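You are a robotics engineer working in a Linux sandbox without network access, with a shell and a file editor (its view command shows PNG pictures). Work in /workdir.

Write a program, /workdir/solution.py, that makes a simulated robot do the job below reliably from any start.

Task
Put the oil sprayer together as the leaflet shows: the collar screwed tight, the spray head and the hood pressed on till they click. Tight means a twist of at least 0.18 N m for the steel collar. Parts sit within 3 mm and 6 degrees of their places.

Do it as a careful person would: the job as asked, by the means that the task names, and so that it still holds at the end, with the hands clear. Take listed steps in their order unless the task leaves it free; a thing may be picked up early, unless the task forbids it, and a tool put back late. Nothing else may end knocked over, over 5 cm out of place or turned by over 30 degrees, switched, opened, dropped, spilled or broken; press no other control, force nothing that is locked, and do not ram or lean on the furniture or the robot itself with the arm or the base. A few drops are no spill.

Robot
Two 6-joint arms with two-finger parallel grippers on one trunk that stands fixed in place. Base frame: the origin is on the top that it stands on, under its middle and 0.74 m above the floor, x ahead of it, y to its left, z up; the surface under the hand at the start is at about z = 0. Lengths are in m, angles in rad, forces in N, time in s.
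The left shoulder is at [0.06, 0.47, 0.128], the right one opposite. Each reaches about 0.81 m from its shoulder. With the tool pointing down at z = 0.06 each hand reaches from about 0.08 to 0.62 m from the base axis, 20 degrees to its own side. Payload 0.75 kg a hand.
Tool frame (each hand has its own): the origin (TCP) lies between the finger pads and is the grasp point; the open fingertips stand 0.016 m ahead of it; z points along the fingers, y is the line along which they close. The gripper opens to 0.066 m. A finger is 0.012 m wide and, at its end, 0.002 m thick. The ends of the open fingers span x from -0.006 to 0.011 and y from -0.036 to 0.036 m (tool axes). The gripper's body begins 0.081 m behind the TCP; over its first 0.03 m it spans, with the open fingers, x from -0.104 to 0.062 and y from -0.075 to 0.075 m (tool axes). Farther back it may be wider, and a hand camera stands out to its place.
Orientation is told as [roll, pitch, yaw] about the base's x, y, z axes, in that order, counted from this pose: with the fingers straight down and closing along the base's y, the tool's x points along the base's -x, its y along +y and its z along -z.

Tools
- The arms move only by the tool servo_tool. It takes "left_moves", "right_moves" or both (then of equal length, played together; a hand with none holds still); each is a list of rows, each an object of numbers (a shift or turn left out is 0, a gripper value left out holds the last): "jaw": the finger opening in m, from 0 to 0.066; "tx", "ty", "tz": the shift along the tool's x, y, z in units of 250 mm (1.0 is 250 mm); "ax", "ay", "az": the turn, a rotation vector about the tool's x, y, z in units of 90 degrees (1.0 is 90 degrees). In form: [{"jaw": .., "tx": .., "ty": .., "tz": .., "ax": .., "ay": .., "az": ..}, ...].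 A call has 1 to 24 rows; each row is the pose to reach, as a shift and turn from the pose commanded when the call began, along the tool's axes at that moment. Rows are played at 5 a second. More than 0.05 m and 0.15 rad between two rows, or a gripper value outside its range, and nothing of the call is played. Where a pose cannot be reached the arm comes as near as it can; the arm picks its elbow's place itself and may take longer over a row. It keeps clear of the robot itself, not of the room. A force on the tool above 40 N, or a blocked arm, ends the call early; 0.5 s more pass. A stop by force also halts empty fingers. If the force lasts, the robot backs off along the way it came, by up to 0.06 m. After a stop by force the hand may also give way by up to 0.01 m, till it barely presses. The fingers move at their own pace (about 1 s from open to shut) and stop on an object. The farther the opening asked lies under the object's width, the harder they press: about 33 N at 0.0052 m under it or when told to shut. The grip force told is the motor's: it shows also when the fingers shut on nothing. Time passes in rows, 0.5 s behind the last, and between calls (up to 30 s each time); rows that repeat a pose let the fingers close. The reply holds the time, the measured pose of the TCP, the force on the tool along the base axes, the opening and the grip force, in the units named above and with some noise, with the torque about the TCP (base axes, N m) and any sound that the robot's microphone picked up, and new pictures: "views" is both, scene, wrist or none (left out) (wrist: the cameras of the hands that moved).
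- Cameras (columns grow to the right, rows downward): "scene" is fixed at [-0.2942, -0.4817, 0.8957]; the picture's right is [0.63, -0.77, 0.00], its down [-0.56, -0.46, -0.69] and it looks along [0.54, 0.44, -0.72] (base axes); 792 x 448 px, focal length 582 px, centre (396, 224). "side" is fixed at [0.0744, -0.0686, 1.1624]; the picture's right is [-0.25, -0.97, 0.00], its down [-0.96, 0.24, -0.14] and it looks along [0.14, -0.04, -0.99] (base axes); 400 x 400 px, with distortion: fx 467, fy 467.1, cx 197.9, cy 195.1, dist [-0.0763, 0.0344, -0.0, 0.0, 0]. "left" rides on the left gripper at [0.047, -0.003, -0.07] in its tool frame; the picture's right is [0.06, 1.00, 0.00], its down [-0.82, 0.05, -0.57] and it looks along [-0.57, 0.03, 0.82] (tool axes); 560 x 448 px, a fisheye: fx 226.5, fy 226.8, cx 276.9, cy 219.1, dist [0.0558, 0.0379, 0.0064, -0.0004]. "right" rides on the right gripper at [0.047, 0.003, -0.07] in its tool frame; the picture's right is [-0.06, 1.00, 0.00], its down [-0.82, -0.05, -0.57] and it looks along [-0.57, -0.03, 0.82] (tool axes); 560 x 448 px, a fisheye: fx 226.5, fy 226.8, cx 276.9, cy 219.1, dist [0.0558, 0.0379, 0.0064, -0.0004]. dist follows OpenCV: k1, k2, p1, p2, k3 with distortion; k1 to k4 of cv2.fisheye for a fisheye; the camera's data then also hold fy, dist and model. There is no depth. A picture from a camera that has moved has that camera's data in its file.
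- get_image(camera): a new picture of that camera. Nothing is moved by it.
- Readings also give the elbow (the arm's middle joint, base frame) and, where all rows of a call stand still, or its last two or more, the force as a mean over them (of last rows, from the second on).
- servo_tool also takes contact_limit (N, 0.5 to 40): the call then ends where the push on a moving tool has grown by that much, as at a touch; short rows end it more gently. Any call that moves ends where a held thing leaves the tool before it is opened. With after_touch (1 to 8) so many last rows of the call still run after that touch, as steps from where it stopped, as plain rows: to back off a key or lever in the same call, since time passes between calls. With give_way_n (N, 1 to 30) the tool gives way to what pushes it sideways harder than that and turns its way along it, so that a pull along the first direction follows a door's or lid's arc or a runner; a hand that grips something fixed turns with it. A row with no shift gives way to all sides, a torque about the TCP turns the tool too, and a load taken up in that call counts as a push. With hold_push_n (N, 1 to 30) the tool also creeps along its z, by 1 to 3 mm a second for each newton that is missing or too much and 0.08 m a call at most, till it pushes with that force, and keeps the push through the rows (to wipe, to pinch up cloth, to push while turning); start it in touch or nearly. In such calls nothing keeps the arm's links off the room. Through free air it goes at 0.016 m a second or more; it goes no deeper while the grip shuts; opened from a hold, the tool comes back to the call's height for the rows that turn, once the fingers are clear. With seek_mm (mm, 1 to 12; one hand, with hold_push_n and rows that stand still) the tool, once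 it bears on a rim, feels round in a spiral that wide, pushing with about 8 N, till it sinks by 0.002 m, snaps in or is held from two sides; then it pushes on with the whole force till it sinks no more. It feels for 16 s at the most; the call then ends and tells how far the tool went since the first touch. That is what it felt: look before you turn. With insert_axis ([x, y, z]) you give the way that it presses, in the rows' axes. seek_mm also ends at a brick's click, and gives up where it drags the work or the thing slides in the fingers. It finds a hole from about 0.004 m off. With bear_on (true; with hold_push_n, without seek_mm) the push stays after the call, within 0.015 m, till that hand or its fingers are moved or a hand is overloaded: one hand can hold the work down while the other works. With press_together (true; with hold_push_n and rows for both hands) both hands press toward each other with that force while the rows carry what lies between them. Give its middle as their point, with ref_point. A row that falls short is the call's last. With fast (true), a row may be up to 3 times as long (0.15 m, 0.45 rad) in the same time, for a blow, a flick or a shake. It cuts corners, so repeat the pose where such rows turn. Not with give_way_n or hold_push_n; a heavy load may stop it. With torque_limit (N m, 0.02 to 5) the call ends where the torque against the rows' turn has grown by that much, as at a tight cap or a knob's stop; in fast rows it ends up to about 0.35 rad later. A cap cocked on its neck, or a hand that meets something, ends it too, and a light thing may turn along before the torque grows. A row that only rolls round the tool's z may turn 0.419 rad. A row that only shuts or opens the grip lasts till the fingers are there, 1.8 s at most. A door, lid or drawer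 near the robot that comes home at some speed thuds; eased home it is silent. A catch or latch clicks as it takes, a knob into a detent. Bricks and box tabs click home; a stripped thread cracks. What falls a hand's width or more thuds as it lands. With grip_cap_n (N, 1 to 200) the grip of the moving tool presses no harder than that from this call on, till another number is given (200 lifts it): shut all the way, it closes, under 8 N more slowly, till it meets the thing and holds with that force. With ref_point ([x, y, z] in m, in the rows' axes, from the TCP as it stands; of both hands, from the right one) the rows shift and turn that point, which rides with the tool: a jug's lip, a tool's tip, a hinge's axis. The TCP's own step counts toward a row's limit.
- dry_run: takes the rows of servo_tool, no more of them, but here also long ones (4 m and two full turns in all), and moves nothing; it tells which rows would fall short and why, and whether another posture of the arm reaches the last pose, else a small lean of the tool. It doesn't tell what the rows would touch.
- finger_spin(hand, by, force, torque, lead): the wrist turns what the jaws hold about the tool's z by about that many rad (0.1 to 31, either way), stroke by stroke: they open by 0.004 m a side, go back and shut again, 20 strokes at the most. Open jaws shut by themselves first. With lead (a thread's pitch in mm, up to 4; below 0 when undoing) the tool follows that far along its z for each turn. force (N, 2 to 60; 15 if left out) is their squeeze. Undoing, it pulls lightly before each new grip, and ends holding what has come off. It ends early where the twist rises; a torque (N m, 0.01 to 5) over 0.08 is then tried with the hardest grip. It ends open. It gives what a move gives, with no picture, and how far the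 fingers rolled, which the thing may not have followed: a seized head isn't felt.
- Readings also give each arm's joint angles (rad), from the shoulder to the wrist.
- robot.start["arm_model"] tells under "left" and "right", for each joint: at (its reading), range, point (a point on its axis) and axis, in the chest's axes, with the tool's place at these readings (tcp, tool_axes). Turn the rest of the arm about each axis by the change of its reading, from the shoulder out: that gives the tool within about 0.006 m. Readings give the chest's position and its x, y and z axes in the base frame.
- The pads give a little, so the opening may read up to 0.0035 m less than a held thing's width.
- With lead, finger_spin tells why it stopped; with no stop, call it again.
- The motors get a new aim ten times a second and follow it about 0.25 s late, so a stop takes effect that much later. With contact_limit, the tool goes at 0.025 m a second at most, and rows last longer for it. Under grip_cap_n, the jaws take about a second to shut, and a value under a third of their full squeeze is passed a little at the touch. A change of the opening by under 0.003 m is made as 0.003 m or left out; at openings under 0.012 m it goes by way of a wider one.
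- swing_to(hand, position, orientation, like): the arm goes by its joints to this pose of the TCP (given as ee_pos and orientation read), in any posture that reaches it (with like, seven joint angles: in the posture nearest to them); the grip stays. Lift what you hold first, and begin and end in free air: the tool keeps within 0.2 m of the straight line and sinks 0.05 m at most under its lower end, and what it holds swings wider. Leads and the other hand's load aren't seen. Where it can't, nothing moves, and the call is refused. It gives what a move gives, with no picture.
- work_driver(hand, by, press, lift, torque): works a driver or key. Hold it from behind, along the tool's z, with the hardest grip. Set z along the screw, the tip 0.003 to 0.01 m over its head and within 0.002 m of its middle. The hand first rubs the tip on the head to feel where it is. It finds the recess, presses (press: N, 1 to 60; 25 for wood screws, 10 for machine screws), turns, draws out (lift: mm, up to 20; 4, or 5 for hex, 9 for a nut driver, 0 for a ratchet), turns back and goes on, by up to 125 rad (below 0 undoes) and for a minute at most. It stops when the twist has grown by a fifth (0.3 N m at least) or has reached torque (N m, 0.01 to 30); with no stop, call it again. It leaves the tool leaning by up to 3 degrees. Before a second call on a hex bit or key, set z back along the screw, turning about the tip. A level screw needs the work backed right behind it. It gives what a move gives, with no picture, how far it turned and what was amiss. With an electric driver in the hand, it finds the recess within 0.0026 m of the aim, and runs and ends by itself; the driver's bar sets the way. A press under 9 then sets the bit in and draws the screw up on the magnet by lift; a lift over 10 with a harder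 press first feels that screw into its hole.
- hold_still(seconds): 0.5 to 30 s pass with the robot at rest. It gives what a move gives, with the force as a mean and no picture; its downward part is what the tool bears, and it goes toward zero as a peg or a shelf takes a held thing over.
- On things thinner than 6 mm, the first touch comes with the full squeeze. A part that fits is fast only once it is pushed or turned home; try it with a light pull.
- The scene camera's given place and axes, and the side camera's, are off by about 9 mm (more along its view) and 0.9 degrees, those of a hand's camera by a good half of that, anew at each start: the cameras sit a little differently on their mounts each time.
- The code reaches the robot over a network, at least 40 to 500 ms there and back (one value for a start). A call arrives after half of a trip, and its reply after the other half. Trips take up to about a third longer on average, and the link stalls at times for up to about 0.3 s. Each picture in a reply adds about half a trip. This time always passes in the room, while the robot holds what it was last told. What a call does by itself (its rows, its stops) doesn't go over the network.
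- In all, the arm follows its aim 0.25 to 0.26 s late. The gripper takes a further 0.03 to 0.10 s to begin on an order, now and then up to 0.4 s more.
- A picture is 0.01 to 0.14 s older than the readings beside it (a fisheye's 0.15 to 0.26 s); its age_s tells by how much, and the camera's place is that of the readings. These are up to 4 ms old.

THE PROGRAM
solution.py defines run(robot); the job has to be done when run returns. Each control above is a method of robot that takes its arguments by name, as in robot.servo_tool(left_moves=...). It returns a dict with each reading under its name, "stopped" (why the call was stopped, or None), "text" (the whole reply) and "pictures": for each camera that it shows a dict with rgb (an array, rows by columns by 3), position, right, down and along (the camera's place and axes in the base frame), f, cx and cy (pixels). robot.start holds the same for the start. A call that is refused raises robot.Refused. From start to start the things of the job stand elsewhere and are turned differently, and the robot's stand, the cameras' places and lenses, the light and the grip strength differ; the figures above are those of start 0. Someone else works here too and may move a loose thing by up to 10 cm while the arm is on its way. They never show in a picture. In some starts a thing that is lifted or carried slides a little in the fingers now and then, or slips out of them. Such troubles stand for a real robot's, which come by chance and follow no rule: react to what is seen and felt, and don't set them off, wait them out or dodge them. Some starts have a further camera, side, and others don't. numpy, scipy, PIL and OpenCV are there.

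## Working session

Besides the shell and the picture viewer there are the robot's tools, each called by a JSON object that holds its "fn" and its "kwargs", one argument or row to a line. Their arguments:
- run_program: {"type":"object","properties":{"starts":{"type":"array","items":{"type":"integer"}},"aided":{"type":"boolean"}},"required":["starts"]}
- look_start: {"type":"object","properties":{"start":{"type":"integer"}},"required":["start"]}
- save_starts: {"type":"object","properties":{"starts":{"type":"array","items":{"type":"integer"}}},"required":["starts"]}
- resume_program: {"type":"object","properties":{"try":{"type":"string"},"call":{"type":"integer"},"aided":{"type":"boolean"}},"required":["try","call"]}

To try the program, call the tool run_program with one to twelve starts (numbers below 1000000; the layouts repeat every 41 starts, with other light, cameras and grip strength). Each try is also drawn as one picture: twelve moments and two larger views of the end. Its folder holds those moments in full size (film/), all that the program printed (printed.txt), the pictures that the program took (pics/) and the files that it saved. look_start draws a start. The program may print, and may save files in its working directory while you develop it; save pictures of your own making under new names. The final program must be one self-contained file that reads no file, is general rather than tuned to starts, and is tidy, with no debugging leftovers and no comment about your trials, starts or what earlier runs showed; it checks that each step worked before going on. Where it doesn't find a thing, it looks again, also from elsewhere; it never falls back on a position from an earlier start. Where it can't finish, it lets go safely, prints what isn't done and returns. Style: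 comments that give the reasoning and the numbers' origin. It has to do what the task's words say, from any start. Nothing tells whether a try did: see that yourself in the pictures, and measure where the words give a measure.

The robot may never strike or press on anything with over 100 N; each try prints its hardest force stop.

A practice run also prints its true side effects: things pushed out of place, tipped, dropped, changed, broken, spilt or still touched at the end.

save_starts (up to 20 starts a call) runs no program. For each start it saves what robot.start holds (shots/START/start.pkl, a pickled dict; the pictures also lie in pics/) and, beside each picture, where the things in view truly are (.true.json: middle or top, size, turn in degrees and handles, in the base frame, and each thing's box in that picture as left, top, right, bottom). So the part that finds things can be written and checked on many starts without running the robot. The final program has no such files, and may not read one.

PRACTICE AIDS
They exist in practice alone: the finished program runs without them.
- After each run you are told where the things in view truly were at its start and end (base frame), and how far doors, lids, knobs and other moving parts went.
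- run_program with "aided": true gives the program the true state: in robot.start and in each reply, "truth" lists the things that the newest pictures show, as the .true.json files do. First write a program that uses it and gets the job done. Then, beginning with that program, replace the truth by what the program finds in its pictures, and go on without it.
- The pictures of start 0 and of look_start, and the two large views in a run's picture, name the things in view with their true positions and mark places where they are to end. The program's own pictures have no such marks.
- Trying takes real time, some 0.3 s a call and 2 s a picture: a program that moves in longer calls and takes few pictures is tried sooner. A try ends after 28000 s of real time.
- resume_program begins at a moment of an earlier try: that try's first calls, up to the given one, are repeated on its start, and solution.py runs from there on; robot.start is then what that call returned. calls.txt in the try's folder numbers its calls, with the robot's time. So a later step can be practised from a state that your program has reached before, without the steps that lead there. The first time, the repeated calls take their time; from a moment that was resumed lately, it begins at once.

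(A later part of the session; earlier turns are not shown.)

```bash
cd /workdir && cat src/30_shapes.py src/35_fit.py
```

```text
# ---------------------------------------------------------------- the things' shapes

BOARD_TOP = 0.012


class Lathe:
    """A turned part. Its own z runs up its axis from the middle of its foot."""

    def __init__(self, name, profile, rings=(), slope=0.0, glass=False):
        """profile: its outside as (height, radius) in mm, from the foot up; rings: further
        circles that show, such as a bore's rim; slope: of its axis when it lies (rad)."""
        self.part, self.name, self.slope, self.glass = self, name, slope, glass
        self.profile = np.array(profile) / 1000
        self.rings = np.array(list(rings) if glass else list(profile) + list(rings)) / 1000
        self.walls = np.array([np.r_[a, b] for a, b in zip(self.profile, self.profile[1:]) if b[0] > a[0]])
        self.length, self.radius = self.profile.max(0)

    def distance(self, points):
        """From points to the part's outside; below 0 within it."""
        low, r_low, high, r_high = self.walls.T[:, :, None]
        height = np.clip(points[:, 2], low, high)
        out = norm(points[:, :2]) - r_low - (r_high - r_low) * (height - low) / (high - low)
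        return np.where(height == points[:, 2], out, np.hypot(np.maximum(out, 0), points[:, 2] - height)).min(0)

    def meets(self, eye, points, reach=1.0):
        """Which rays from the eye through the points enter the part, within `reach` of their length."""
        low, r_low, high, r_high = self.walls.T[:, :, None]
        way = points - eye
        ends = (np.array([low + 0.0002, high - 0.0002]) - eye[2]) / (way[:, 2] + 1e-9)
        first, last = np.maximum(ends.min(0), 0), np.minimum(ends.max(0), reach)
        nearest = np.clip(-(way[:, :2] @ eye[:2]) / (dot(way[:, :2], way[:, :2]) + 1e-12), first, last)
        at = eye + nearest[..., None] * way
        radius = r_low + (r_high - r_low) * (at[..., 2] - low) / (high - low)
        return ((first < last) & (norm(at[..., :2]) < radius - 0.0003)).any(0)

    def outline(self, eye, step):
        """The edges seen from the eye: points, the edges' directions, and on which side of
        each the part lies (1 or -1; 0 for an edge within the silhouette)."""
        points, along = [], []
        bearing = np.arctan2(eye[1], eye[0])
        for height, radius in self.rings:
            angle = bearing + np.linspace(0, 2 * np.pi, 2 * int(np.pi * radius / step) + 4, endpoint=False)
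            points.append(np.c_[radius * np.cos(angle), radius * np.sin(angle), np.full(len(angle), height)])
            along.append(np.c_[-np.sin(angle), np.cos(angle), 0 * angle])
        for low, r_low, high, r_high in self.walls:
            cosine = (r_low + (eye[2] - low) * (r_high - r_low) / (high - low)) / (norm(eye[:2]) + 1e-9)
            for angle in bearing + np.arccos(cosine) * np.array([1, -1]) if abs(cosine) < 1 else ():
                a, b = (np.array([r * np.cos(angle), r * np.sin(angle), h]) for h, r in ((low, r_low), (high, r_high)))
                count = int(norm(cross(b - a, unit(a - eye))) / step)
                points.append(a + (np.arange(count)[:, None] + 0.5) / max(count, 1) * (b - a))
                along.append(np.tile(unit(b - a), (count, 1)))
        points, along = np.concatenate(points), np.concatenate(along)
        if not self.glass:
            seen = ~self.meets(eye, points)
            points, along = points[seen], along[seen]
        aside = 0.001 * unit(cross(along, points - eye))
        return points, along, 1.0 * self.meets(eye, points + aside, 9) - self.meets(eye, points - aside, 9)


class Stack:
    """The bottle with the parts that are on it, each with the height of its foot."""

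    def __init__(self, seats):
        self.part, self.name, self.seats = BOTTLE, BOTTLE.name, {BOTTLE: 0.0, **seats}
        self.length = max(seat + part.length for part, seat in self.seats.items())

    def distance(self, points):
        return np.min([part.distance(points - seat * UP) for part, seat in self.seats.items()], 0)

    def meets(self, eye, points, reach=1.0, but=None):
        return np.any([part.meets(eye - seat * UP, points - seat * UP, reach) & (part is not but) & (not part.glass)
                       for part, seat in self.seats.items()], 0)

    def outline(self, eye, step):
        edges = []
        for part, seat in self.seats.items():
            points, along, inside = part.outline(eye - seat * UP, step)
            seen = ~self.meets(eye, points + seat * UP, but=part)
            edges.append((points[seen] + seat * UP, along[seen], inside[seen]))
        return [np.concatenate(column) for column in zip(*edges)]


class Fingers:
    """A hand's two fingers, as something that hides a part from the other hand's camera."""

    def __init__(self, gap):
        self.gap = gap

    def meets(self, eye, points):
        at = points + np.arange(0, 0.06, 0.001)[:, None, None] * unit(eye - points)
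        z, x0, x1, y0, y1 = np.array([(z, x0, x1, *ys) for z, x0, x1, ys in FINGER[::-1]]).T
        x0, x1, y0, y1 = (np.interp(at[..., 2], z, edge) for edge in (x0, x1, y0, y1))
        out = np.abs(at[..., 1]) - self.gap / 2
        return ((at[..., 2] < z[-1] + 0.001) & (at[..., 0] > x0 - 0.001) & (at[..., 0] < x1 + 0.001)
                & (out > y0) & (out < y1 + 0.001)).any(0)


class Slab:
    """The flat top of the board or the block, with its holes. Its own y is its long way."""

    def __init__(self, name, width, depth, height, corner=0.0, holes=(), pale=0):
        """corner: radius of its corners; pale: 1 if it is paler than what lies round it."""
        self.name, self.half, self.length = name, np.array([width, depth]) / 2, height
        self.corner, self.holes, self.pale = corner, holes, pale

    def distance(self, points):
        out = np.c_[np.abs(points[:, :2]) - self.half, points[:, 2] - self.length]
        return norm(np.maximum(out, 0)) + np.minimum(out.max(1), 0)

    def meets(self, eye, points):
        corner = np.r_[self.half, self.length]
        ends = (np.array([-corner, corner])[:, None] - eye) / (points - eye + 1e-9)
        return np.maximum(ends.min(0).max(1), 0) < np.minimum(ends.max(0).min(1), 1)

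    def outline(self, eye, step):
        points, along = [], []
        for k in range(4):
            out, long = self.half[::(-1) ** k]
            run = np.linspace(-1, 1, int(long / step)) * (long - self.corner)
            points.append(np.c_[0 * run + out, run, 0 * run + self.length] @ rz(k * np.pi / 2).T)
            along.append(np.tile(rz(k * np.pi / 2)[:, 1], (len(run), 1)))
        for y, radius in self.holes:
            angle = np.linspace(0, 2 * np.pi, int(6 * radius / step) + 4, endpoint=False)
            points.append(np.c_[radius * np.cos(angle), y + radius * np.sin(angle), 0 * angle + self.length])
            along.append(np.c_[-np.sin(angle), np.cos(angle), 0 * angle])
        points = np.concatenate(points)
        return points, np.concatenate(along), np.full(len(points), self.pale)


# Measured in side views of each part held before a hand camera.
BOTTLE = Lathe("bottle", [(0, 26), (83, 26), (96, 17), (112, 17)],
               [(112, 16.5), (112, 14), (101, 17.5), (3, 23.3)], glass=True)
FILTER = Lathe("filter tube", [(0, 12), (92, 12), (92, 16.5), (94, 16.5)], [(93.5, 9.6)], slope=0.05)
PUMP = Lathe("pump", [(0, 2.5), (50, 2.5), (50, 3.5), (56, 8.2), (87, 8.2), (87, 16), (89.5, 16), (89.5, 8),
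                      (105, 8), (105, 3.7), (117, 3.7)], slope=0.157)
COLLAR = Lathe("collar", [(0, 22), (20.5, 21.5), (20.5, 14.5), (29, 14.2)], [(29, 10.2), (0, 18.5)])
HEAD = Lathe("spray head", [(0, 10), (19, 9.8)], [(0, 4)])
HOOD = Lathe("hood", [(0, 19), (38.5, 19), (40.5, 17.5)], [(0, 15.2)])
PARTS = [BOTTLE, FILTER, PUMP, COLLAR, HEAD, HOOD]
# Heights of a part's foot over the bottle's foot, from side views: where it first can touch
# what is there, where it comes to rest by its weight, and where it is home.
ENTRY = {FILTER: 0.112, PUMP: 0.114, COLLAR: 0.144, HEAD: 0.144, HOOD: 0.155}
REST = {FILTER: 0.02, PUMP: 0.027, COLLAR: 0.1045, HEAD: 0.143, HOOD: 0.124}
HOME = {FILTER: 0.02, PUMP: 0.027, COLLAR: 0.0985, HEAD: 0.1355, HOOD: 0.1195}
BOARD = Slab("board", 0.28, 0.56, BOARD_TOP, corner=0.02, pale=1)
BLOCK = Slab("drying block", 0.06, 0.15, 0.04, holes=[(-0.04, 0.013), (0.04, 0.0035)])


class Placed:
    """A shape somewhere: its origin and its axes, in the base frame or in a tool's."""

    def __init__(self, shape, origin, axes, quality=0.0):
        self.shape, self.origin, self.axes, self.quality = shape, np.array(origin, float), axes, quality
        self.axis = axes[:, 2]

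    def at(self, height):
        return self.origin + height * self.axis

    @property
    def middle(self):
        return self.at(self.shape.length / 2)

    def moved(self, shift):
        return Placed(self.shape, self.origin + shift, self.axes, self.quality)

    def distance(self, points):
        return self.shape.distance(self.local(points))

    def local(self, points):
        return (points - self.origin) @ self.axes

    def carried(self, place, axes):
        """From a tool's frame to the base frame, the tool being at this pose."""
        return Placed(self.shape, place + axes @ self.origin, axes @ self.axes, self.quality)

    def gripped(self, place, axes):
        """From the base frame to that of a tool at this pose."""
        return self.carried(-axes.T @ place, axes.T)


STANDING, LYING, INVERTED = "standing", "lying", "upside down"


def resting(shape, way, spot, yaw=0.0):
    """A shape at rest with its middle over a spot (x, y, height of what it rests on)."""
    tilt, lift = 0.0 if way == STANDING else np.pi, shape.length / 2
    if way == LYING:
        tilt = np.pi / 2 - shape.part.slope
        height, radius = shape.part.profile.T
        lift = (radius * np.sin(tilt) + (shape.length / 2 - height) * np.cos(tilt)).max()
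    axes = rz(yaw) @ ry(tilt)
    return Placed(shape, spot + lift * UP - shape.length / 2 * axes[:, 2], axes)


# ---------------------------------------------------------------- fitting shapes to pictures

def sample(image, pixels):
    pixels = pixels.astype(np.float32)
    return cv2.remap(image, pixels[..., 0], pixels[..., 1], cv2.INTER_LINEAR)


def evidence(thing, view, reach, others=()):
    """Looks across each edge of a thing, `reach` pixels to either side, in half pixels.
    Returns the edges' points, how a shift of each moves it across in the picture (pixels
    per m), and the evidence for an edge at each offset: about 1 at a clear one, 0 on average."""
    eye = thing.local(view.centre)
    distance = norm(view.centre - thing.middle)
    points, along, inside = thing.shape.outline(eye, max(3 * distance / view.focal[0], 0.001))
    points, along = thing.origin + points @ thing.axes.T, along @ thing.axes.T
    pixels = view.project(points)
    seen = sample(view.free, pixels[None])[0] > 0.99
    for other in others:
        seen &= ~other.shape.meets(other.local(view.centre), other.local(points))
    if seen.sum() < 4:
        return None
    points, along, inside, pixels = points[seen], along[seen], inside[seen], pixels[seen]
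    jacobian = (view.project(points[:, None] + 1e-5 * np.eye(3)) - pixels[:, None]) / 1e-5
    tangent = unit(np.einsum("ni,nij->nj", along, jacobian))
    normal = tangent[:, ::-1] * [1, -1]
    across = np.einsum("nij,nj->ni", jacobian, normal)
    inside = inside * np.sign(dot(across, cross(along, points - view.centre)))
    line = pixels[:, None] + np.arange(-2 * reach, 2 * reach + 1)[:, None] / 2 * normal[:, None]
    du, dv = sample(view.slopes[0], line), sample(view.slopes[1], line)
    step = du * normal[:, None, :1] + dv * normal[:, None, 1:]
    slant = du * tangent[:, None, :1] + dv * tangent[:, None, 1:]

    def peaks(value, rest):
        """Scaled by the greatest within 2 pixels, so that faint edges count like strong ones."""
        return value / (cv2.dilate(np.abs(value), np.ones((1, 9), np.uint8)) + rest)

    # The floors are the slopes that grain of wood and of the picture reach.
    found = peaks(dot(step, step), 4 * dot(slant, slant) + 0.02 ** 2)
    # All parts are bluer than wood, which tells their silhouettes from their shadows' edges.
    before_wood = unit(points - view.centre)[:, 2] < -0.4
    found += 0.5 * (inside * before_wood)[:, None] * peaks(step[..., 2] - step[..., 0], 0.015)
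    free = sample(view.free, line)
    found = free * (found - (found * free).sum(1, keepdims=True) / free.sum(1, keepdims=True))
    return points, across, found


def fit(thing, views, spread, pivot, others=(), blur=0.5, rounds=2):
    """Moves a thing so that its edges meet those in the views. Each row of `spread` is a
    way in which it may be off, at one standard deviation: a shift, then a turn about the
    pivot. The result's quality is the mean evidence along its edges."""
    random = np.random.default_rng(0)
    start, x, width = thing, np.zeros(len(spread)), 1.5
    for _ in range(rounds):
        slopes, tables = [], []
        scale = max(view.focal[0] / norm(view.centre - pivot) for view in views)
        size = norm(spread[:, :3]) + norm(spread[:, 3:]) * norm(thing.origin - pivot)
        reach = int(np.clip(2 * width * scale * size.max(), 7, 40))
        for view in views:
            seen = evidence(thing, view, reach, others)
            if seen:
                points, across, found = seen
                slopes.append(np.c_[across, cross(points - pivot, across)] @ spread.T)
                tables.append(found)
        if not tables:
            return Placed(thing.shape, thing.origin, thing.axes, 0.0)
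        slopes, table = 2 * np.concatenate(slopes), np.concatenate(tables).astype(np.float32)
        rows = np.arange(len(table), dtype=np.float32)[:, None]

        def gain(tries, table):
            columns = (slopes @ (tries - x).T + 2 * reach).astype(np.float32)
            return cv2.remap(table, columns, rows + 0 * columns, cv2.INTER_LINEAR).mean(0)

        # The cross-entropy method: the best tries of each batch shape the next one, and
        # the evidence is blurred as much as the tries lie apart.
        best, root = x, width * np.eye(len(x))
        for count in (600, 300, 150, 100, 100, 100):
            tries = best + np.r_[np.zeros((1, len(x))), random.normal(size=(count, len(x)))] @ root.T
            apart = np.sqrt(((slopes @ root) ** 2).sum(1).mean()) * count ** (-1 / len(x))
            gains = gain(tries, cv2.GaussianBlur(table, (0, 1), np.hypot(2 * blur, apart)))
            order = np.argsort(0.004 * dot(tries, tries) - gains)
            best, elite = tries[order[:3]].mean(0), tries[order[:12]] - tries[order[0]]
            root = np.linalg.cholesky(0.8 * elite.T @ elite / 12 + 0.05 * root @ root.T)
        quality = gain(best[None], cv2.GaussianBlur(table, (0, 1), 2 * blur))[0] * len(table) / (len(table) + 15)
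        x, width = best, 0.3 * width
        shift, swing = x @ spread[:, :3], turn(x @ spread[:, 3:])
        thing = Placed(start.shape, pivot + shift + swing @ (start.origin - pivot), swing @ start.axes, quality)
    return thing


def freedom(shifts=(), turns=()):
    """A spread for fit() from shifts and turns, each a vector as long as its deviation."""
    return np.array([np.r_[s, 0, 0, 0] for s in shifts] + [np.r_[0, 0, 0, t] for t in turns])
```

```bash
cd /workdir && cat src/40_search.py src/50_bench.py src/60_plan.py
```

```text
# ---------------------------------------------------------------- searching the table

CELL = 0.003
GRID = np.stack(np.meshgrid(np.arange(-0.06, 0.6, CELL), np.arange(-0.48, 0.48, CELL), indexing="ij"), -1)


def on_grid(height):
    return np.c_[GRID.reshape(-1, 2), np.full(GRID.size // 2, height)]


class Chart:
    """The edges in several views, laid over each other on level planes. Only what truly
    lies at a plane's height falls on the same cells in all of them."""

    PIXELS, SPAN = 480, 3.0       # each view is redrawn as if looking straight down, 56 degrees to a side

    def __init__(self, views):
        self.views, self.planes = views, {}
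        self.fields = [self.field(view) for view in views]

    def field(self, view):
        """Per pixel: the edge's direction as a doubled angle, the way to the bluer side, and a weight."""
        ticks = ((np.arange(self.PIXELS // 4) + 0.5) * 4 / self.PIXELS - 0.5) * self.SPAN
        rays = np.stack(np.broadcast_arrays(ticks[:, None], ticks[None], -1.0), -1)
        pixels = cv2.resize(view.project(view.centre + rays), (self.PIXELS, self.PIXELS))
        image = np.log(cv2.GaussianBlur(sample(view.rgb, pixels).astype(np.float32), (0, 0), 0.7) + 30)
        dx, dy = cv2.Scharr(image, -1, 0, 1) / 32, cv2.Scharr(image, -1, 1, 0) / 32
        xx, yy, xy = dot(dx, dx), dot(dy, dy), dot(dx, dy)
        blue = np.dstack([dx[..., 2] - dx[..., 0], dy[..., 2] - dy[..., 0]])
        weight = cv2.erode(sample(view.free, pixels), np.ones((3, 3))) * cv2.resize(norm(rays) ** -3, pixels.shape[:2])
        return np.float32(np.dstack([np.dstack([xx - yy, 2 * xy]) / (xx + yy + 0.03 ** 2)[..., None],
                                     blue / (norm(blue) + 0.02)[..., None]]) * weight[..., None]), np.float32(weight)

    def plane(self, height):
        level = round(height / 0.004)
        if level not in self.planes:
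            total, weights = 0, 0.3
            for view, (field, weight) in zip(self.views, self.fields):
                scale = self.PIXELS / self.SPAN / max(view.centre[2] - level * 0.004, 0.03)
                row, column = (GRID[0, 0] - view.centre[:2]) * scale + self.PIXELS / 2 - 0.5
                warp = np.array([[CELL * scale, 0, column], [0, CELL * scale, row]])
                how = dict(dsize=GRID.shape[1::-1], flags=cv2.INTER_LINEAR | cv2.WARP_INVERSE_MAP)
                total = total + cv2.warpAffine(cv2.blur(field, (3, 3)), warp, **how)
                weights = weights + cv2.warpAffine(weight, warp, **how)
            self.planes[level] = np.ascontiguousarray((total / weights[..., None]).transpose(2, 0, 1))
        return self.planes[level]

    def match(self, thing):
        """How well the outline of a thing at x = y = 0, seen from above, suits each cell."""
        eye = np.array([0.0, 0.001, 0.3])
        size = max(getattr(thing.shape, "half", [0.0]))
        points, along, inside = thing.shape.outline(thing.local(eye), 0.005 + size / 15)
        points, along = thing.origin + points @ thing.axes.T, along @ thing.axes.T
        level = np.abs(along[:, 2]) < 0.6
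        score = np.zeros(GRID.shape[:2], np.float32)
        for point, (x, y), side in zip(points[level], unit(along[level, :2]), inside[level]):
            kernel = np.float32([y * y - x * x, -2 * x * y, -side * y, side * x])
            i, j = np.round(point[:2] / CELL).astype(int)
            score += np.roll(np.tensordot(kernel, self.plane(point[2]), 1), (-i, -j), (0, 1))
        return score / level.sum()

    def peaks(self, things, allowed=True, count=1):
        """The best places for any of these things, each a centimetre clear of the better ones."""
        scores = np.array([self.match(thing) for thing in things])
        best, found = np.where(allowed, scores.max(0), -1), []
        for _ in range(count):
            cell = np.unravel_index(best.argmax(), best.shape)
            if best[cell] > 0:
                thing = things[scores[:, cell[0], cell[1]].argmax()]
                found.append(Placed(thing.shape, thing.origin + np.r_[GRID[cell], 0], thing.axes, best[cell]))
                best[found[-1].distance(on_grid(thing.middle[2])).reshape(best.shape) < 0.01] = -1
        return found


def nearest_views(views, point, count=8):
    merit = [sample(view.free, view.project(point)[None, None])[0, 0] / norm(view.centre - point) for view in views]
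    return [views[k] for k in np.argsort(merit)[::-1][:count] if merit[k] > 0]


# ---------------------------------------------------------------- what stands where

# Poses from which a hand looks over the table: x, y to its own side, z, yaw toward the
# other side, lean, and a tip sideways. They move every joint, as the calibration needs.
SURVEY = [(0.22, 0.30, 0.24, 0.0, 0.0, 0.0), (0.24, 0.18, 0.20, -0.6, 0.5, 0.3), (0.26, 0.20, 0.20, 0.0, 0.5, 0.4),
          (0.27, 0.03, 0.21, 0.1, -0.1, -0.1), (0.27, 0.10, 0.20, 0.7, 0.4, 0.0), (0.24, 0.30, 0.21, 0.9, -0.5, 0.0),
          (0.26, 0.10, 0.20, 1.6, 0.5, 0.0), (0.20, 0.04, 0.24, 2.1, 0.0, 0.0), (0.28, -0.02, 0.20, 2.7, 0.5, 0.0),
          (0.29, 0.23, 0.20, 3.2, 0.5, -0.3)]
EASY = np.array([0, 0, 0, 0, 1.5, 0])      # picks the posture with the wrist bent down
# The ways in which each part is looked for, with a weight that favours the usual one.
# An upside-down head or hood has the outline of a standing one.
WAYS = {BOTTLE: {STANDING: 1.0, LYING: 1.0}, FILTER: {STANDING: 1.0, LYING: 0.8}, PUMP: {LYING: 1.0, STANDING: 1.0},
        COLLAR: {STANDING: 1.0, INVERTED: 0.7, LYING: 0.7}, HEAD: {STANDING: 1.0, LYING: 0.8},
        HOOD: {STANDING: 1.0, LYING: 0.8}}
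# The least merit at which a search counts as having found a part: about half of what the
# part itself gives. The plainest parts come first, so that they are not taken for the others.
FOUND = {HOOD: 0.15, HEAD: 0.2, FILTER: 0.12, BOTTLE: 0.015, PUMP: 0.07, COLLAR: 0.06}
LEAFLET_SLOPE = 0.58      # it leans back by 30 degrees


def survey_angles(arm, shift):
    """The readings for the survey's poses, each moved by `shift`."""
    angles = [arm.solve(np.array([x, y * arm.side, z]) + shift, attitude(-arm.side * yaw, lean) @ rx(arm.side * tip), EASY)
              for x, y, z, yaw, lean, tip in SURVEY]
    return [q for q in angles if q is not None]


def way_of(thing):
    return LYING if abs(thing.axis[2]) < 0.5 else STANDING if thing.axis[2] > 0 else INVERTED


def hollow(thing, views):
    """How much darker the middle of a cap's foot is than its rim, less the same at its top
    (as logarithms): above 0 if the opening is where the model has it."""
    angle = np.linspace(0, 2 * np.pi, 12, endpoint=False)
    ring = np.c_[np.cos(angle), np.sin(angle), 0 * angle] @ thing.axes.T
    bore, rim = thing.shape.rings[-1, 1], thing.shape.radius
    votes = [0.0]
    for view in views:
        for height, side in ((0, 1), (thing.shape.length, -1)):
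            centre = thing.at(height)
            pixels = view.project(centre + np.array([0.4 * bore, (bore + rim) / 2])[:, None, None] * ring)
            if -side * unit(view.centre - centre) @ thing.axis > 0.35 and sample(view.free, pixels).min() > 0:
                inner, outer = np.log(np.median(sample(view.rgb, pixels).mean(-1), 1) + 10)
                votes.append(side * (outer - inner - 0.2))
    return np.sum(votes)


class Bench:
    """The things on the table, as last seen."""

    def __init__(self, rig):
        self.rig, self.things, self.leaflet = rig, {}, None

    def find_furniture(self, views, points):
        """Finds board and leaflet, and levels the frame by the board."""
        board = Chart(views).peaks([Placed(BOARD, np.zeros(3), rz(yaw)) for yaw in np.arange(-0.3, 0.31, 0.02)])[0]
        board = fit(board, views, freedom(np.diag([0.004, 0.004, 0.003]), np.diag([0.01, 0.01, 0.015])), board.origin)
        if board.quality < 0.3:
            raise Trouble("the board was not found")
        self.rig.level = turn(cross(board.axis, UP))
        self.rig.lift = board.origin * [1, 1, 0] - self.rig.level @ board.origin
        self.things[BOARD] = board.carried(self.rig.lift, self.rig.level)
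        for view in views:
            view.locate()
        # The leaflet's print gives hundreds of matched points on one sloping plane.
        x, y, z = (points @ self.rig.level.T + self.rig.lift).T
        above = (z > 0.03) & (z < 0.26) & (x > 0.3) & (np.abs(y) < 0.4)
        planes = [(np.sum(np.abs(feet - foot) < 0.005), foot, slant) for slant in np.linspace(-0.2, 0.2, 11)
                  for feet in [(x - LEAFLET_SLOPE * z - slant * y)[above]] for foot in np.arange(0.25, 0.7, 0.003)]
        self.leaflet = max(planes)[1:]

    def find_block(self, chart):
        block = chart.peaks([Placed(BLOCK, BOARD_TOP * UP, rz(yaw)) for yaw in np.arange(0, 2 * np.pi, 0.1)])[0]
        return fit(block, nearest_views(chart.views, block.middle),
                   freedom(np.diag([0.004, 0.004, 0.001]), [0.06 * UP]), block.origin)

    def floor(self, spots):
        """The height of the table or the board under these spots."""
        spots = np.asarray(spots)[..., :2]
        board = self.things[BOARD]
        return BOARD_TOP * (np.abs((spots - board.origin[:2]) @ board.axes[:2, :2]) < BOARD.half).all(-1)

    def room(self, balls, without=(), ground=True):
        """The gap between each ball (x, y, z, radius) and the nearest thing."""
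        points = balls[:, :3]
        x, y, z = points.T
        foot, slant = self.leaflet
        # The mast stands at the origin and leans back from 0.2 m up.
        gaps = [(foot + slant * y + LEAFLET_SLOPE * z - x) / np.hypot(1, LEAFLET_SLOPE),
                np.hypot(x + 0.3 * np.maximum(z - 0.2, 0), y) - 0.055]
        gaps += [thing.distance(points) for shape, thing in self.things.items() if shape not in (BOARD, *without)]
        if ground:
            gaps += [z, self.things[BOARD].distance(points)]
        return np.min(gaps, 0) - balls[:, 3]

    def screens(self, part):
        """The other things that may hide a part."""
        return [thing for shape, thing in self.things.items() if shape not in (BOARD, BOTTLE, part)]

    def refit(self, thing, views, doubt=0.003):
        """Fits a part that rests on something."""
        turns = [30 * doubt * UP, 0.03 * thing.axes[:, 1]] if way_of(thing) == LYING else []
        thing = fit(thing, nearest_views(views, thing.middle), freedom(np.diag([doubt, doubt, 0.001]), turns),
                    thing.middle, self.screens(thing.shape.part))
        # A cap looks alike from both ends but for its opening.
        if thing.shape in (HEAD, HOOD) and hollow(thing, views) < 0:
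            thing = Placed(thing.shape, thing.at(thing.shape.length), thing.axes @ ry(np.pi), thing.quality)
        return thing

    def search(self, shape, chart):
        """The best match for a shape in all the ways in which it can rest; None if it is poor."""
        part = shape.part
        cells = np.c_[on_grid(0.03), np.zeros(GRID.size // 2)]
        allowed = (self.room(cells, (part, BLOCK), ground=False) > 0).reshape(GRID.shape[:2])
        for arm in self.rig.arms:
            allowed &= norm(GRID - arm.shoulder[:2]) > 0.15
        found = [(0.0, None)]
        for way, prior in WAYS[part].items():
            # The board's edges pass for a lying glass, so that is the last resort.
            if part is BOTTLE and max(merit for merit, _ in found) > FOUND[BOTTLE]:
                break
            yaws = np.arange(0, 2 * np.pi, min(0.015 / part.length, 0.4)) if way == LYING else [0.0]
            for level in (0.0, BOARD_TOP):
                for guess in chart.peaks([resting(shape, way, level * UP, yaw) for yaw in yaws],
                                         allowed & (self.floor(GRID) == level), 4 if way == LYING else 2):
                    thing = self.refit(guess, chart.views)
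                    found.append((prior * thing.quality * guess.quality, thing))
        merit, thing = max(found, key=lambda pair: pair[0])
        say('search',part.name,'merit %.3f'%merit,thing and (way_of(thing),thing.middle,round(float(thing.quality),2))) #dev
        return thing if merit > FOUND[part] else None

# ---------------------------------------------------------------- planning

PAD = np.array([0.0025, 0.0, 0.010])      # where the pads touch: on their middle line, 6 mm from the tips
HOVER = 0.05      # a hand comes down on a part, and takes it up, over this height
LOW = 0.02        # the bottle is carried lower, as it is of glass

# Balls (x, y, z, radius) that cover the hand behind the fingers with 5 mm to spare: the
# jaws' rail, their motor, the camera, the box opposite it, the wrist.
HAND_BODY = np.array([(x, y, -0.086, 0.019) for x in (-0.008, 0.008) for y in np.linspace(-0.063, 0.063, 7)]
                     + [(-0.013, 0, -0.114, 0.036), (0.05, 0, -0.082, 0.019), (0.032, 0, -0.1, 0.024),
                        (-0.088, 0, -0.117, 0.039), (-0.055, 0, -0.12, 0.026), (0, 0, -0.16, 0.048), (0, 0, -0.2, 0.05)])
_SECTIONS = np.array([[(x, y, z) for x in (x0, (x0 + x1) / 2, x1) for y in ys] for z, x0, x1, ys in FINGER])
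FINGER_POINTS = np.concatenate([np.linspace(a, b, 2, endpoint=False) for a, b in zip(_SECTIONS, _SECTIONS[1:])]).reshape(-1, 3)
FINGER_BALLS = np.array([(0.003, 0.002, 0.009, 0.009), (0.002, 0.006, -0.005, 0.013), (0, 0.012, -0.025, 0.021),
                         (0.002, 0.015, -0.05, 0.028)])
NO_BALLS = np.zeros((0, 4))


class Grip:
    """A way to hold a part: at this height and width (mm), the fingers' direction this many
    degrees from its axis at least and at most. `drop`: how far above its seat it is let
    go (mm), so that the fingers stay over the bottle's rim."""

    def __init__(self, height, width, least, most, drop=0):
        self.height, self.width, self.drop = height / 1000, width / 1000, drop / 1000
        self.angles = [np.radians(a) for a in range(-180, 180, 10) if least <= abs(a) <= most]
        self.opening = min(self.width + 0.018, OPEN)

    def held(self, shape, angle):
        axes = ry(np.pi + angle)
        return Placed(shape, PAD - self.height * axes[:, 2], axes)


GRIPS = {BOTTLE: [Grip(103.5, 34, 0, 90), Grip(73, 52, 0, 90)],                      # neck, body
         FILTER: [Grip(87, 33, 0, 30, drop=15), Grip(68, 24, 50, 100, drop=37)],      # flange, tube
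         PUMP: [Grip(99, 16, 0, 80, drop=1), Grip(72, 16.5, 70, 100, drop=28)],       # hub, body
         COLLAR: [Grip(9.5, 44, 0, 180)], HEAD: [Grip(9.5, 20, 0, 180)], HOOD: [Grip(20, 38, 0, 180)]}

# A pose with the readings from which the hand comes to it; a way to carry a part from one
# stance to another; and who turns the collar while who holds the bottle.
Stance = namedtuple("Stance", "cost place axes above", defaults=(np.inf, None, None, None))
Carry = namedtuple("Carry", "cost arm grip held take put", defaults=(np.inf,) + (None,) * 5)
Screwing = namedtuple("Screwing", "cost arm turn hold")
STROKE = 2.4      # rad; short enough for the turning hand's box to stay away from the holding hand
COLLAR_GRIP = 0.0135      # high on the collar's 20.5 mm band, which keeps the two hands apart


def cheapest(choices):
    return min(choices, key=lambda choice: choice[0])


def skin(thing):
    """Points all over a part, as balls without radius."""
    part = thing.shape.part
    rings = np.r_[part.profile, (part.walls[:, :2] + part.walls[:, 2:]) / 2]
    angle = np.linspace(0, 2 * np.pi, 8, endpoint=False)[:, None]
    points = np.dstack(np.broadcast_arrays(rings[:, 1] * np.cos(angle), rings[:, 1] * np.sin(angle), rings[:, 0]))
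    points = thing.origin + points.reshape(-1, 3) @ thing.axes.T
    return np.c_[points, 0 * points[:, 0]]


def arm_balls(arm, q, gap, coarse=False):
    """Balls that cover forearm, hand and fingers at these readings. `coarse` takes a
    few large ones for the fingers, which is close enough between the two arms."""
    place, axes = arm.pose(q)
    finger = (FINGER_BALLS if coarse else np.c_[FINGER_POINTS, 0 * FINGER_POINTS[:, 0]]) + [0, gap / 2, 0, 0]
    balls = np.r_[HAND_BODY, finger, finger * [1, -1, 1, 1]]
    balls[:, :3] = place + balls[:, :3] @ axes.T
    elbow, wrist = arm.chain(q)[:2]
    return np.r_[balls, np.c_[np.linspace(elbow, wrist, 6), np.full(6, 0.045)]]


def apart(balls, others):
    """The least gap between two sets of balls."""
    return (cdist(balls[:, :3], others[:, :3]) - others[:, 3] - balls[:, 3:]).min(initial=1.0)


def tool_poses(thing, held):
    """The tool's poses, all round a part's axis, at which it holds the part like this."""
    for spin in np.linspace(0, 2 * np.pi, 24, endpoint=False):
        axes = thing.axes @ rz(spin) @ held.axes.T
        yield thing.origin - axes @ held.origin, axes


def strain(arm, q):
    """How awkward a posture is: nearly stretched, the wrist nearly straight or much
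    twisted, or a joint near its end."""
    spare = np.minimum(q - arm.limit[:, 0], arm.limit[:, 1] - q)
    return (3 * max(0.9 - q[2], 0) + 6 * max(0.35 - abs(q[4]), 0) + 0.2 * abs(q[3]) + 0.05 * abs(q[5])
            + 3 * np.maximum(0.3 - spare, 0).sum())


def parked(arm):
    """Readings with the arm folded above its own side of the table."""
    return np.array([-0.35 * arm.side, -0.55, 1.95, 0.0, 1.74, 0.0])


DETOURS = [(0.06, 0.0), (0.12, 0.0), (0.19, 0.0), (0.0, 0.07), (0.06, 0.11)]


def drawn_back(arm, q, rise, back):
    """Readings with the tool higher and back along its fingers, and as much nearer to the
    shoulder as the reach demands."""
    place, axes = arm.pose(q)
    inward = unit((arm.shoulder - place) * [1, 1, 0])
    for pull in np.arange(0, 0.2, 0.02):
        moved = arm.solve(place + rise * UP - back * axes[:, 2] + pull * inward, axes, q)
        if moved is not None and moved[2] > min(q[2], 0.8) - 0.05:
            return moved
    return q


class Planner(Bench):
    """Chooses poses and routes. A choice has a cost; about 1 is a slight drawback."""

    def stance(self, arm, poses, gap, rise=HOVER, back=0.0, without=(), others=NO_BALLS):
        """The best of these poses to come to from `rise` higher and `back` behind it.
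        `without`: parts that do not count as in the way; `others`: balls that do."""
        best = Stance()
        for place, axes in poses:
            away = rise * UP - back * axes[:, 2]
            top = arm.solve(place + away, axes, EASY, 0.1)
            low = None if top is None else arm.solve(place, axes, top, 0.1)
            if low is None or np.abs(top - low).max() > 0.3 + 6 * norm(away):
                continue
            cost = max(strain(arm, top), strain(arm, low)) + 3 * abs(axes[2, 1])
            if cost < best.cost:
                balls = arm_balls(arm, low, gap)
                swept = np.concatenate([balls + np.r_[shift, 0] for shift in np.linspace(0 * away, away, 3)])
                room = min(self.room(swept, without, ground=False).min(), apart(arm_balls(arm, low, gap, True), others))
                # The fingertips have to come close to what a part rests on, so that gap counts less.
                ground = min(self.things[BOARD].distance(balls[:, :3]) - balls[:, 3]).clip(max=min(balls[:, 2] - balls[:, 3]))
                cost += 0.02 / room + 0.005 / ground if min(room, ground) > 0.0015 else np.inf
                best = cheapest([best, Stance(cost, place, axes, top)])
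        return best

    def route(self, arm, goal):
        """The shortest route that leaves room, by way of poses above or behind both ends, or
        of the parking pose; None if there is none."""
        other = self.rig.other(arm)
        others = arm_balls(other, other.q, other.gap, True)
        stops = [arm.q, goal, parked(arm)] + [drawn_back(arm, q, rise, back) for q in (arm.q, goal) for rise, back in DETOURS]

        def room(q):
            balls = arm_balls(arm, q, arm.gap)
            if arm.load:
                balls = np.r_[balls, skin(arm.load.carried(*arm.pose(q)))]
            return min(self.room(balls).min(), apart(arm_balls(arm, q, arm.gap, True), others))

        least = min(room(arm.q) - 0.003, room(goal) - 0.003, 0.003)

        @cache
        def leg(a, b):
            path = arm.joint_path(stops[b], stops[a]) if np.abs(stops[b] - stops[a]).max() > 1e-3 else []
            gaps = np.array([room(q) for q in path])
            return 0.1 * len(path) + np.sum(np.where(gaps > least, (np.maximum(0.025 - gaps, 0) / 0.015) ** 3, np.inf)), path

        count, best = len(DETOURS), (np.inf, None)
        routes = [(0, first, *middle, last, 1) for first in (0, *range(3, 3 + count)) for middle in ((), (2,))
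                  for last in (1, *range(3 + count, 3 + 2 * count))]
        for route in routes:
            cost, path = 0.0, []
            for a, b in zip(route, route[1:]):
                if a != b and cost < best[0]:
                    # A row's rest at each corner keeps the arm from cutting it.
                    cost, path = cost + leg(a, b)[0] + 0.3, path + leg(a, b)[1] + [stops[b]]
            best = cheapest([best, (cost, path)])
            if best[0] < 0.11 * len(path):
                break
        return best[1]

    def carry(self, thing, goal, mounting=False):
        """The best arm and grip to take a part from where it rests to `goal`."""
        part, best = thing.shape.part, Carry()
        # Once the collar is on, it covers the bottle's neck.
        grips = GRIPS[part][1:] if part is BOTTLE and COLLAR in thing.shape.seats else GRIPS[part]
        for arm, (grip, angle) in product(self.rig.arms, [(grip, angle) for grip in grips for angle in grip.angles]):
            # A cap is pressed on from above: a leaning wrist would have to bear the push.
            if mounting and part in (HEAD, HOOD) and abs(angle) > 0.55:
                continue
            held, drop = grip.held(thing.shape, angle), grip.drop * mounting
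            ends = [(thing, HOVER, [part]), (goal, LOW if part is BOTTLE else HOVER, [part])]
            if mounting:
                ends[1] = goal.moved(drop * UP), ENTRY[part] + 0.012 - REST[part] - drop, [part, BOTTLE]
            cost, stances = 50 * drop, []
            for at, rise, without in ends:
                # Those poses count whose fingers point at most level, and the steeper the better.
                poses = [pose for pose in tool_poses(at, held) if pose[1][2, 2] < 0.1 and abs(pose[1][2, 1]) < 0.3]
                if poses and cost < best.cost:
                    stances.append(self.stance(arm, poses, grip.opening, rise, without=without))
                    cost += stances[-1].cost + 2 * (1 + max(pose[1][2, 2] for pose in poses))
            if len(stances) == 2 and cost < best.cost:
                best = Carry(cost, arm, grip, held, *stances)
        return best

    def mounting(self, thing):
        """The best way to take a part straight onto the bottle."""
        goal = self.things[BOTTLE].origin + REST[thing.shape] * UP
        return self.carry(thing, Placed(thing.shape, goal, np.eye(3)), True)

    def detour(self, part):
        """The best way to set a part down so that it is easier to mount, and what that costs
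        in all. A hand turns a part by a quarter at most, so one that is upside down is laid
        on its side first, and stood up in a second go."""
        thing, choices = self.things[part], []
        ways = {INVERTED: [LYING], STANDING: [STANDING], LYING: [LYING] if part is PUMP else [STANDING]}[way_of(thing)]
        for spot, way in product(self.free_spots(part, max(part.length / 2, part.radius), 3), ways):
            for yaw in np.arange(0, 2 * np.pi, np.pi / 4) if way == LYING else [0.0]:
                goal = resting(part, way, spot, yaw)
                carry = self.carry(thing, goal)
                if carry.arm:
                    on = self.carry(goal, resting(part, STANDING, spot)) if way_of(thing) == INVERTED else self.mounting(goal)
                    choices.append((carry.cost + min(on.cost, 20), carry))
        return cheapest(choices + [(np.inf, Carry())])

    def free_spots(self, part, size, count):
        """Spots on the board, 4 cm or more apart, that both hands reach with ease and that
        leave room round something of this radius; the best come first."""
        spots = np.array([(x, y, BOARD_TOP) for x in np.arange(0.14, 0.34, 0.01) for y in np.arange(-0.2, 0.201, 0.01)])
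        low, high = (self.room(np.c_[spots + up * UP, 0 * spots[:, 0]], [part], ground=False) - size for up in (0.015, 0.09))
        far = np.max([norm((spots - arm.shoulder)[:, :2]) for arm in self.rig.arms], 0)
        cost = (0.03 / np.maximum(low, 1e-4) + 0.05 / np.maximum(high, 1e-4) + 30 * np.maximum(0.2 - spots[:, 0], 0)
                + (50 if part is BOTTLE else 5) * np.maximum(far - 0.51, 0))
        cost[self.things[BOARD].distance(spots - UP) > -size - 0.01] = np.inf
        for _ in range(count):
            spot = spots[cost.argmin()]
            cost[norm(spots - spot) < 0.04] = np.inf
            yield spot

    def over_bottle(self, arm, height):
        """The stance in which a hand grips from straight above what is at this height on the bottle."""
        place = self.things[BOTTLE].origin + (height + PAD[2]) * UP
        return self.stance(arm, [(place, attitude(yaw)) for yaw in np.arange(0, 2 * np.pi, 0.2)], OPEN, without=[BOTTLE])

    def screwing(self):
        """The best stances for the hand that turns the collar and for the one that holds the
        bottle. That one lies nearly level, its camera just over the board and its box just
        under the other hand."""
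        foot, choices = self.things[BOTTLE].origin, []
        poses = [(foot + height * UP - 0.004 * attitude(yaw, lean)[:, 2], attitude(yaw, lean))
                 for yaw in np.arange(0, 2 * np.pi, 0.2) for lean, height in ((-1.4, 0.061), (-1.47, 0.068), (-1.52, 0.072))]
        for arm in self.rig.arms:
            turning = self.over_bottle(arm, REST[COLLAR] + COLLAR_GRIP)
            if turning.cost < np.inf:
                low = arm.solve(turning.place - (REST[COLLAR] - HOME[COLLAR]) * UP, turning.axes, turning.above)
                swept = np.concatenate([arm_balls(arm, low + roll * np.eye(6)[5], 0.056, True)
                                        for roll in np.linspace(-STROKE / 2, STROKE / 2, 7)])
                room = self.room(swept, [BOTTLE]).min()
                # The hands come close here, so their balls count without the 5 mm to spare.
                hold = self.stance(self.rig.other(arm), poses, OPEN, 0.0, 0.06, [BOTTLE], swept - [0, 0, 0, 0.01])
                choices.append(Screwing(turning.cost + hold.cost + (0.02 / room if room > 0 else np.inf), arm, turning, hold))
        return cheapest(choices + [Screwing(np.inf, None, None, None)])

    def outlook(self, foot, steps):
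        """What these steps of the job would cost with the bottle standing there."""
        real, self.things = self.things, dict(self.things)
        seats, cost = dict(real[BOTTLE].shape.seats), 0.0
        for part in steps:
            self.things[BOTTLE] = Placed(Stack(seats), foot, np.eye(3))
            if part in self.things:
                cost += min(self.mounting(self.things[part]).cost, 8)      # 8: about what a detour costs
                del self.things[part]
            if part is COLLAR:
                cost += self.screwing().cost
            seats[part] = HOME[part]
        self.things = real
        return cost

    def lookouts(self, arm, point, others=NO_BALLS):
        """Two postures in which a hand's camera is level with a point and sees it from
        directions well apart, the nearer one first. `others`: balls to keep clear of."""
        found = []
        for yaw, lean, far in product(np.arange(0, 2 * np.pi, 0.2), (-0.9, -1.2, -1.5), (0.135, 0.165)):
            axes = attitude(yaw, lean)
            place = point - far * rz(yaw)[:, 0] + 0.01 * UP - axes @ arm.mount[0]
            stance = self.stance(arm, [(place, axes)], OPEN, 0, others=others)
            if stance.cost < np.inf:
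                found.append((stance.cost + 30 * far, yaw, stance.above))
        if not found:
            raise Trouble("there is no place to watch from")
        first, second = min(product(found, repeat=2),
                            key=lambda two: two[0][0] + two[1][0] + 1.5 / (np.sin(two[0][1] - two[1][1]) ** 2 + 0.05))
        say('lookouts',round(first[1],1),round(second[1],1),'cost %.1f %.1f'%(first[0],second[0])) #dev
        return sorted((first[2], second[2]), key=lambda q: norm(q - arm.q))
```

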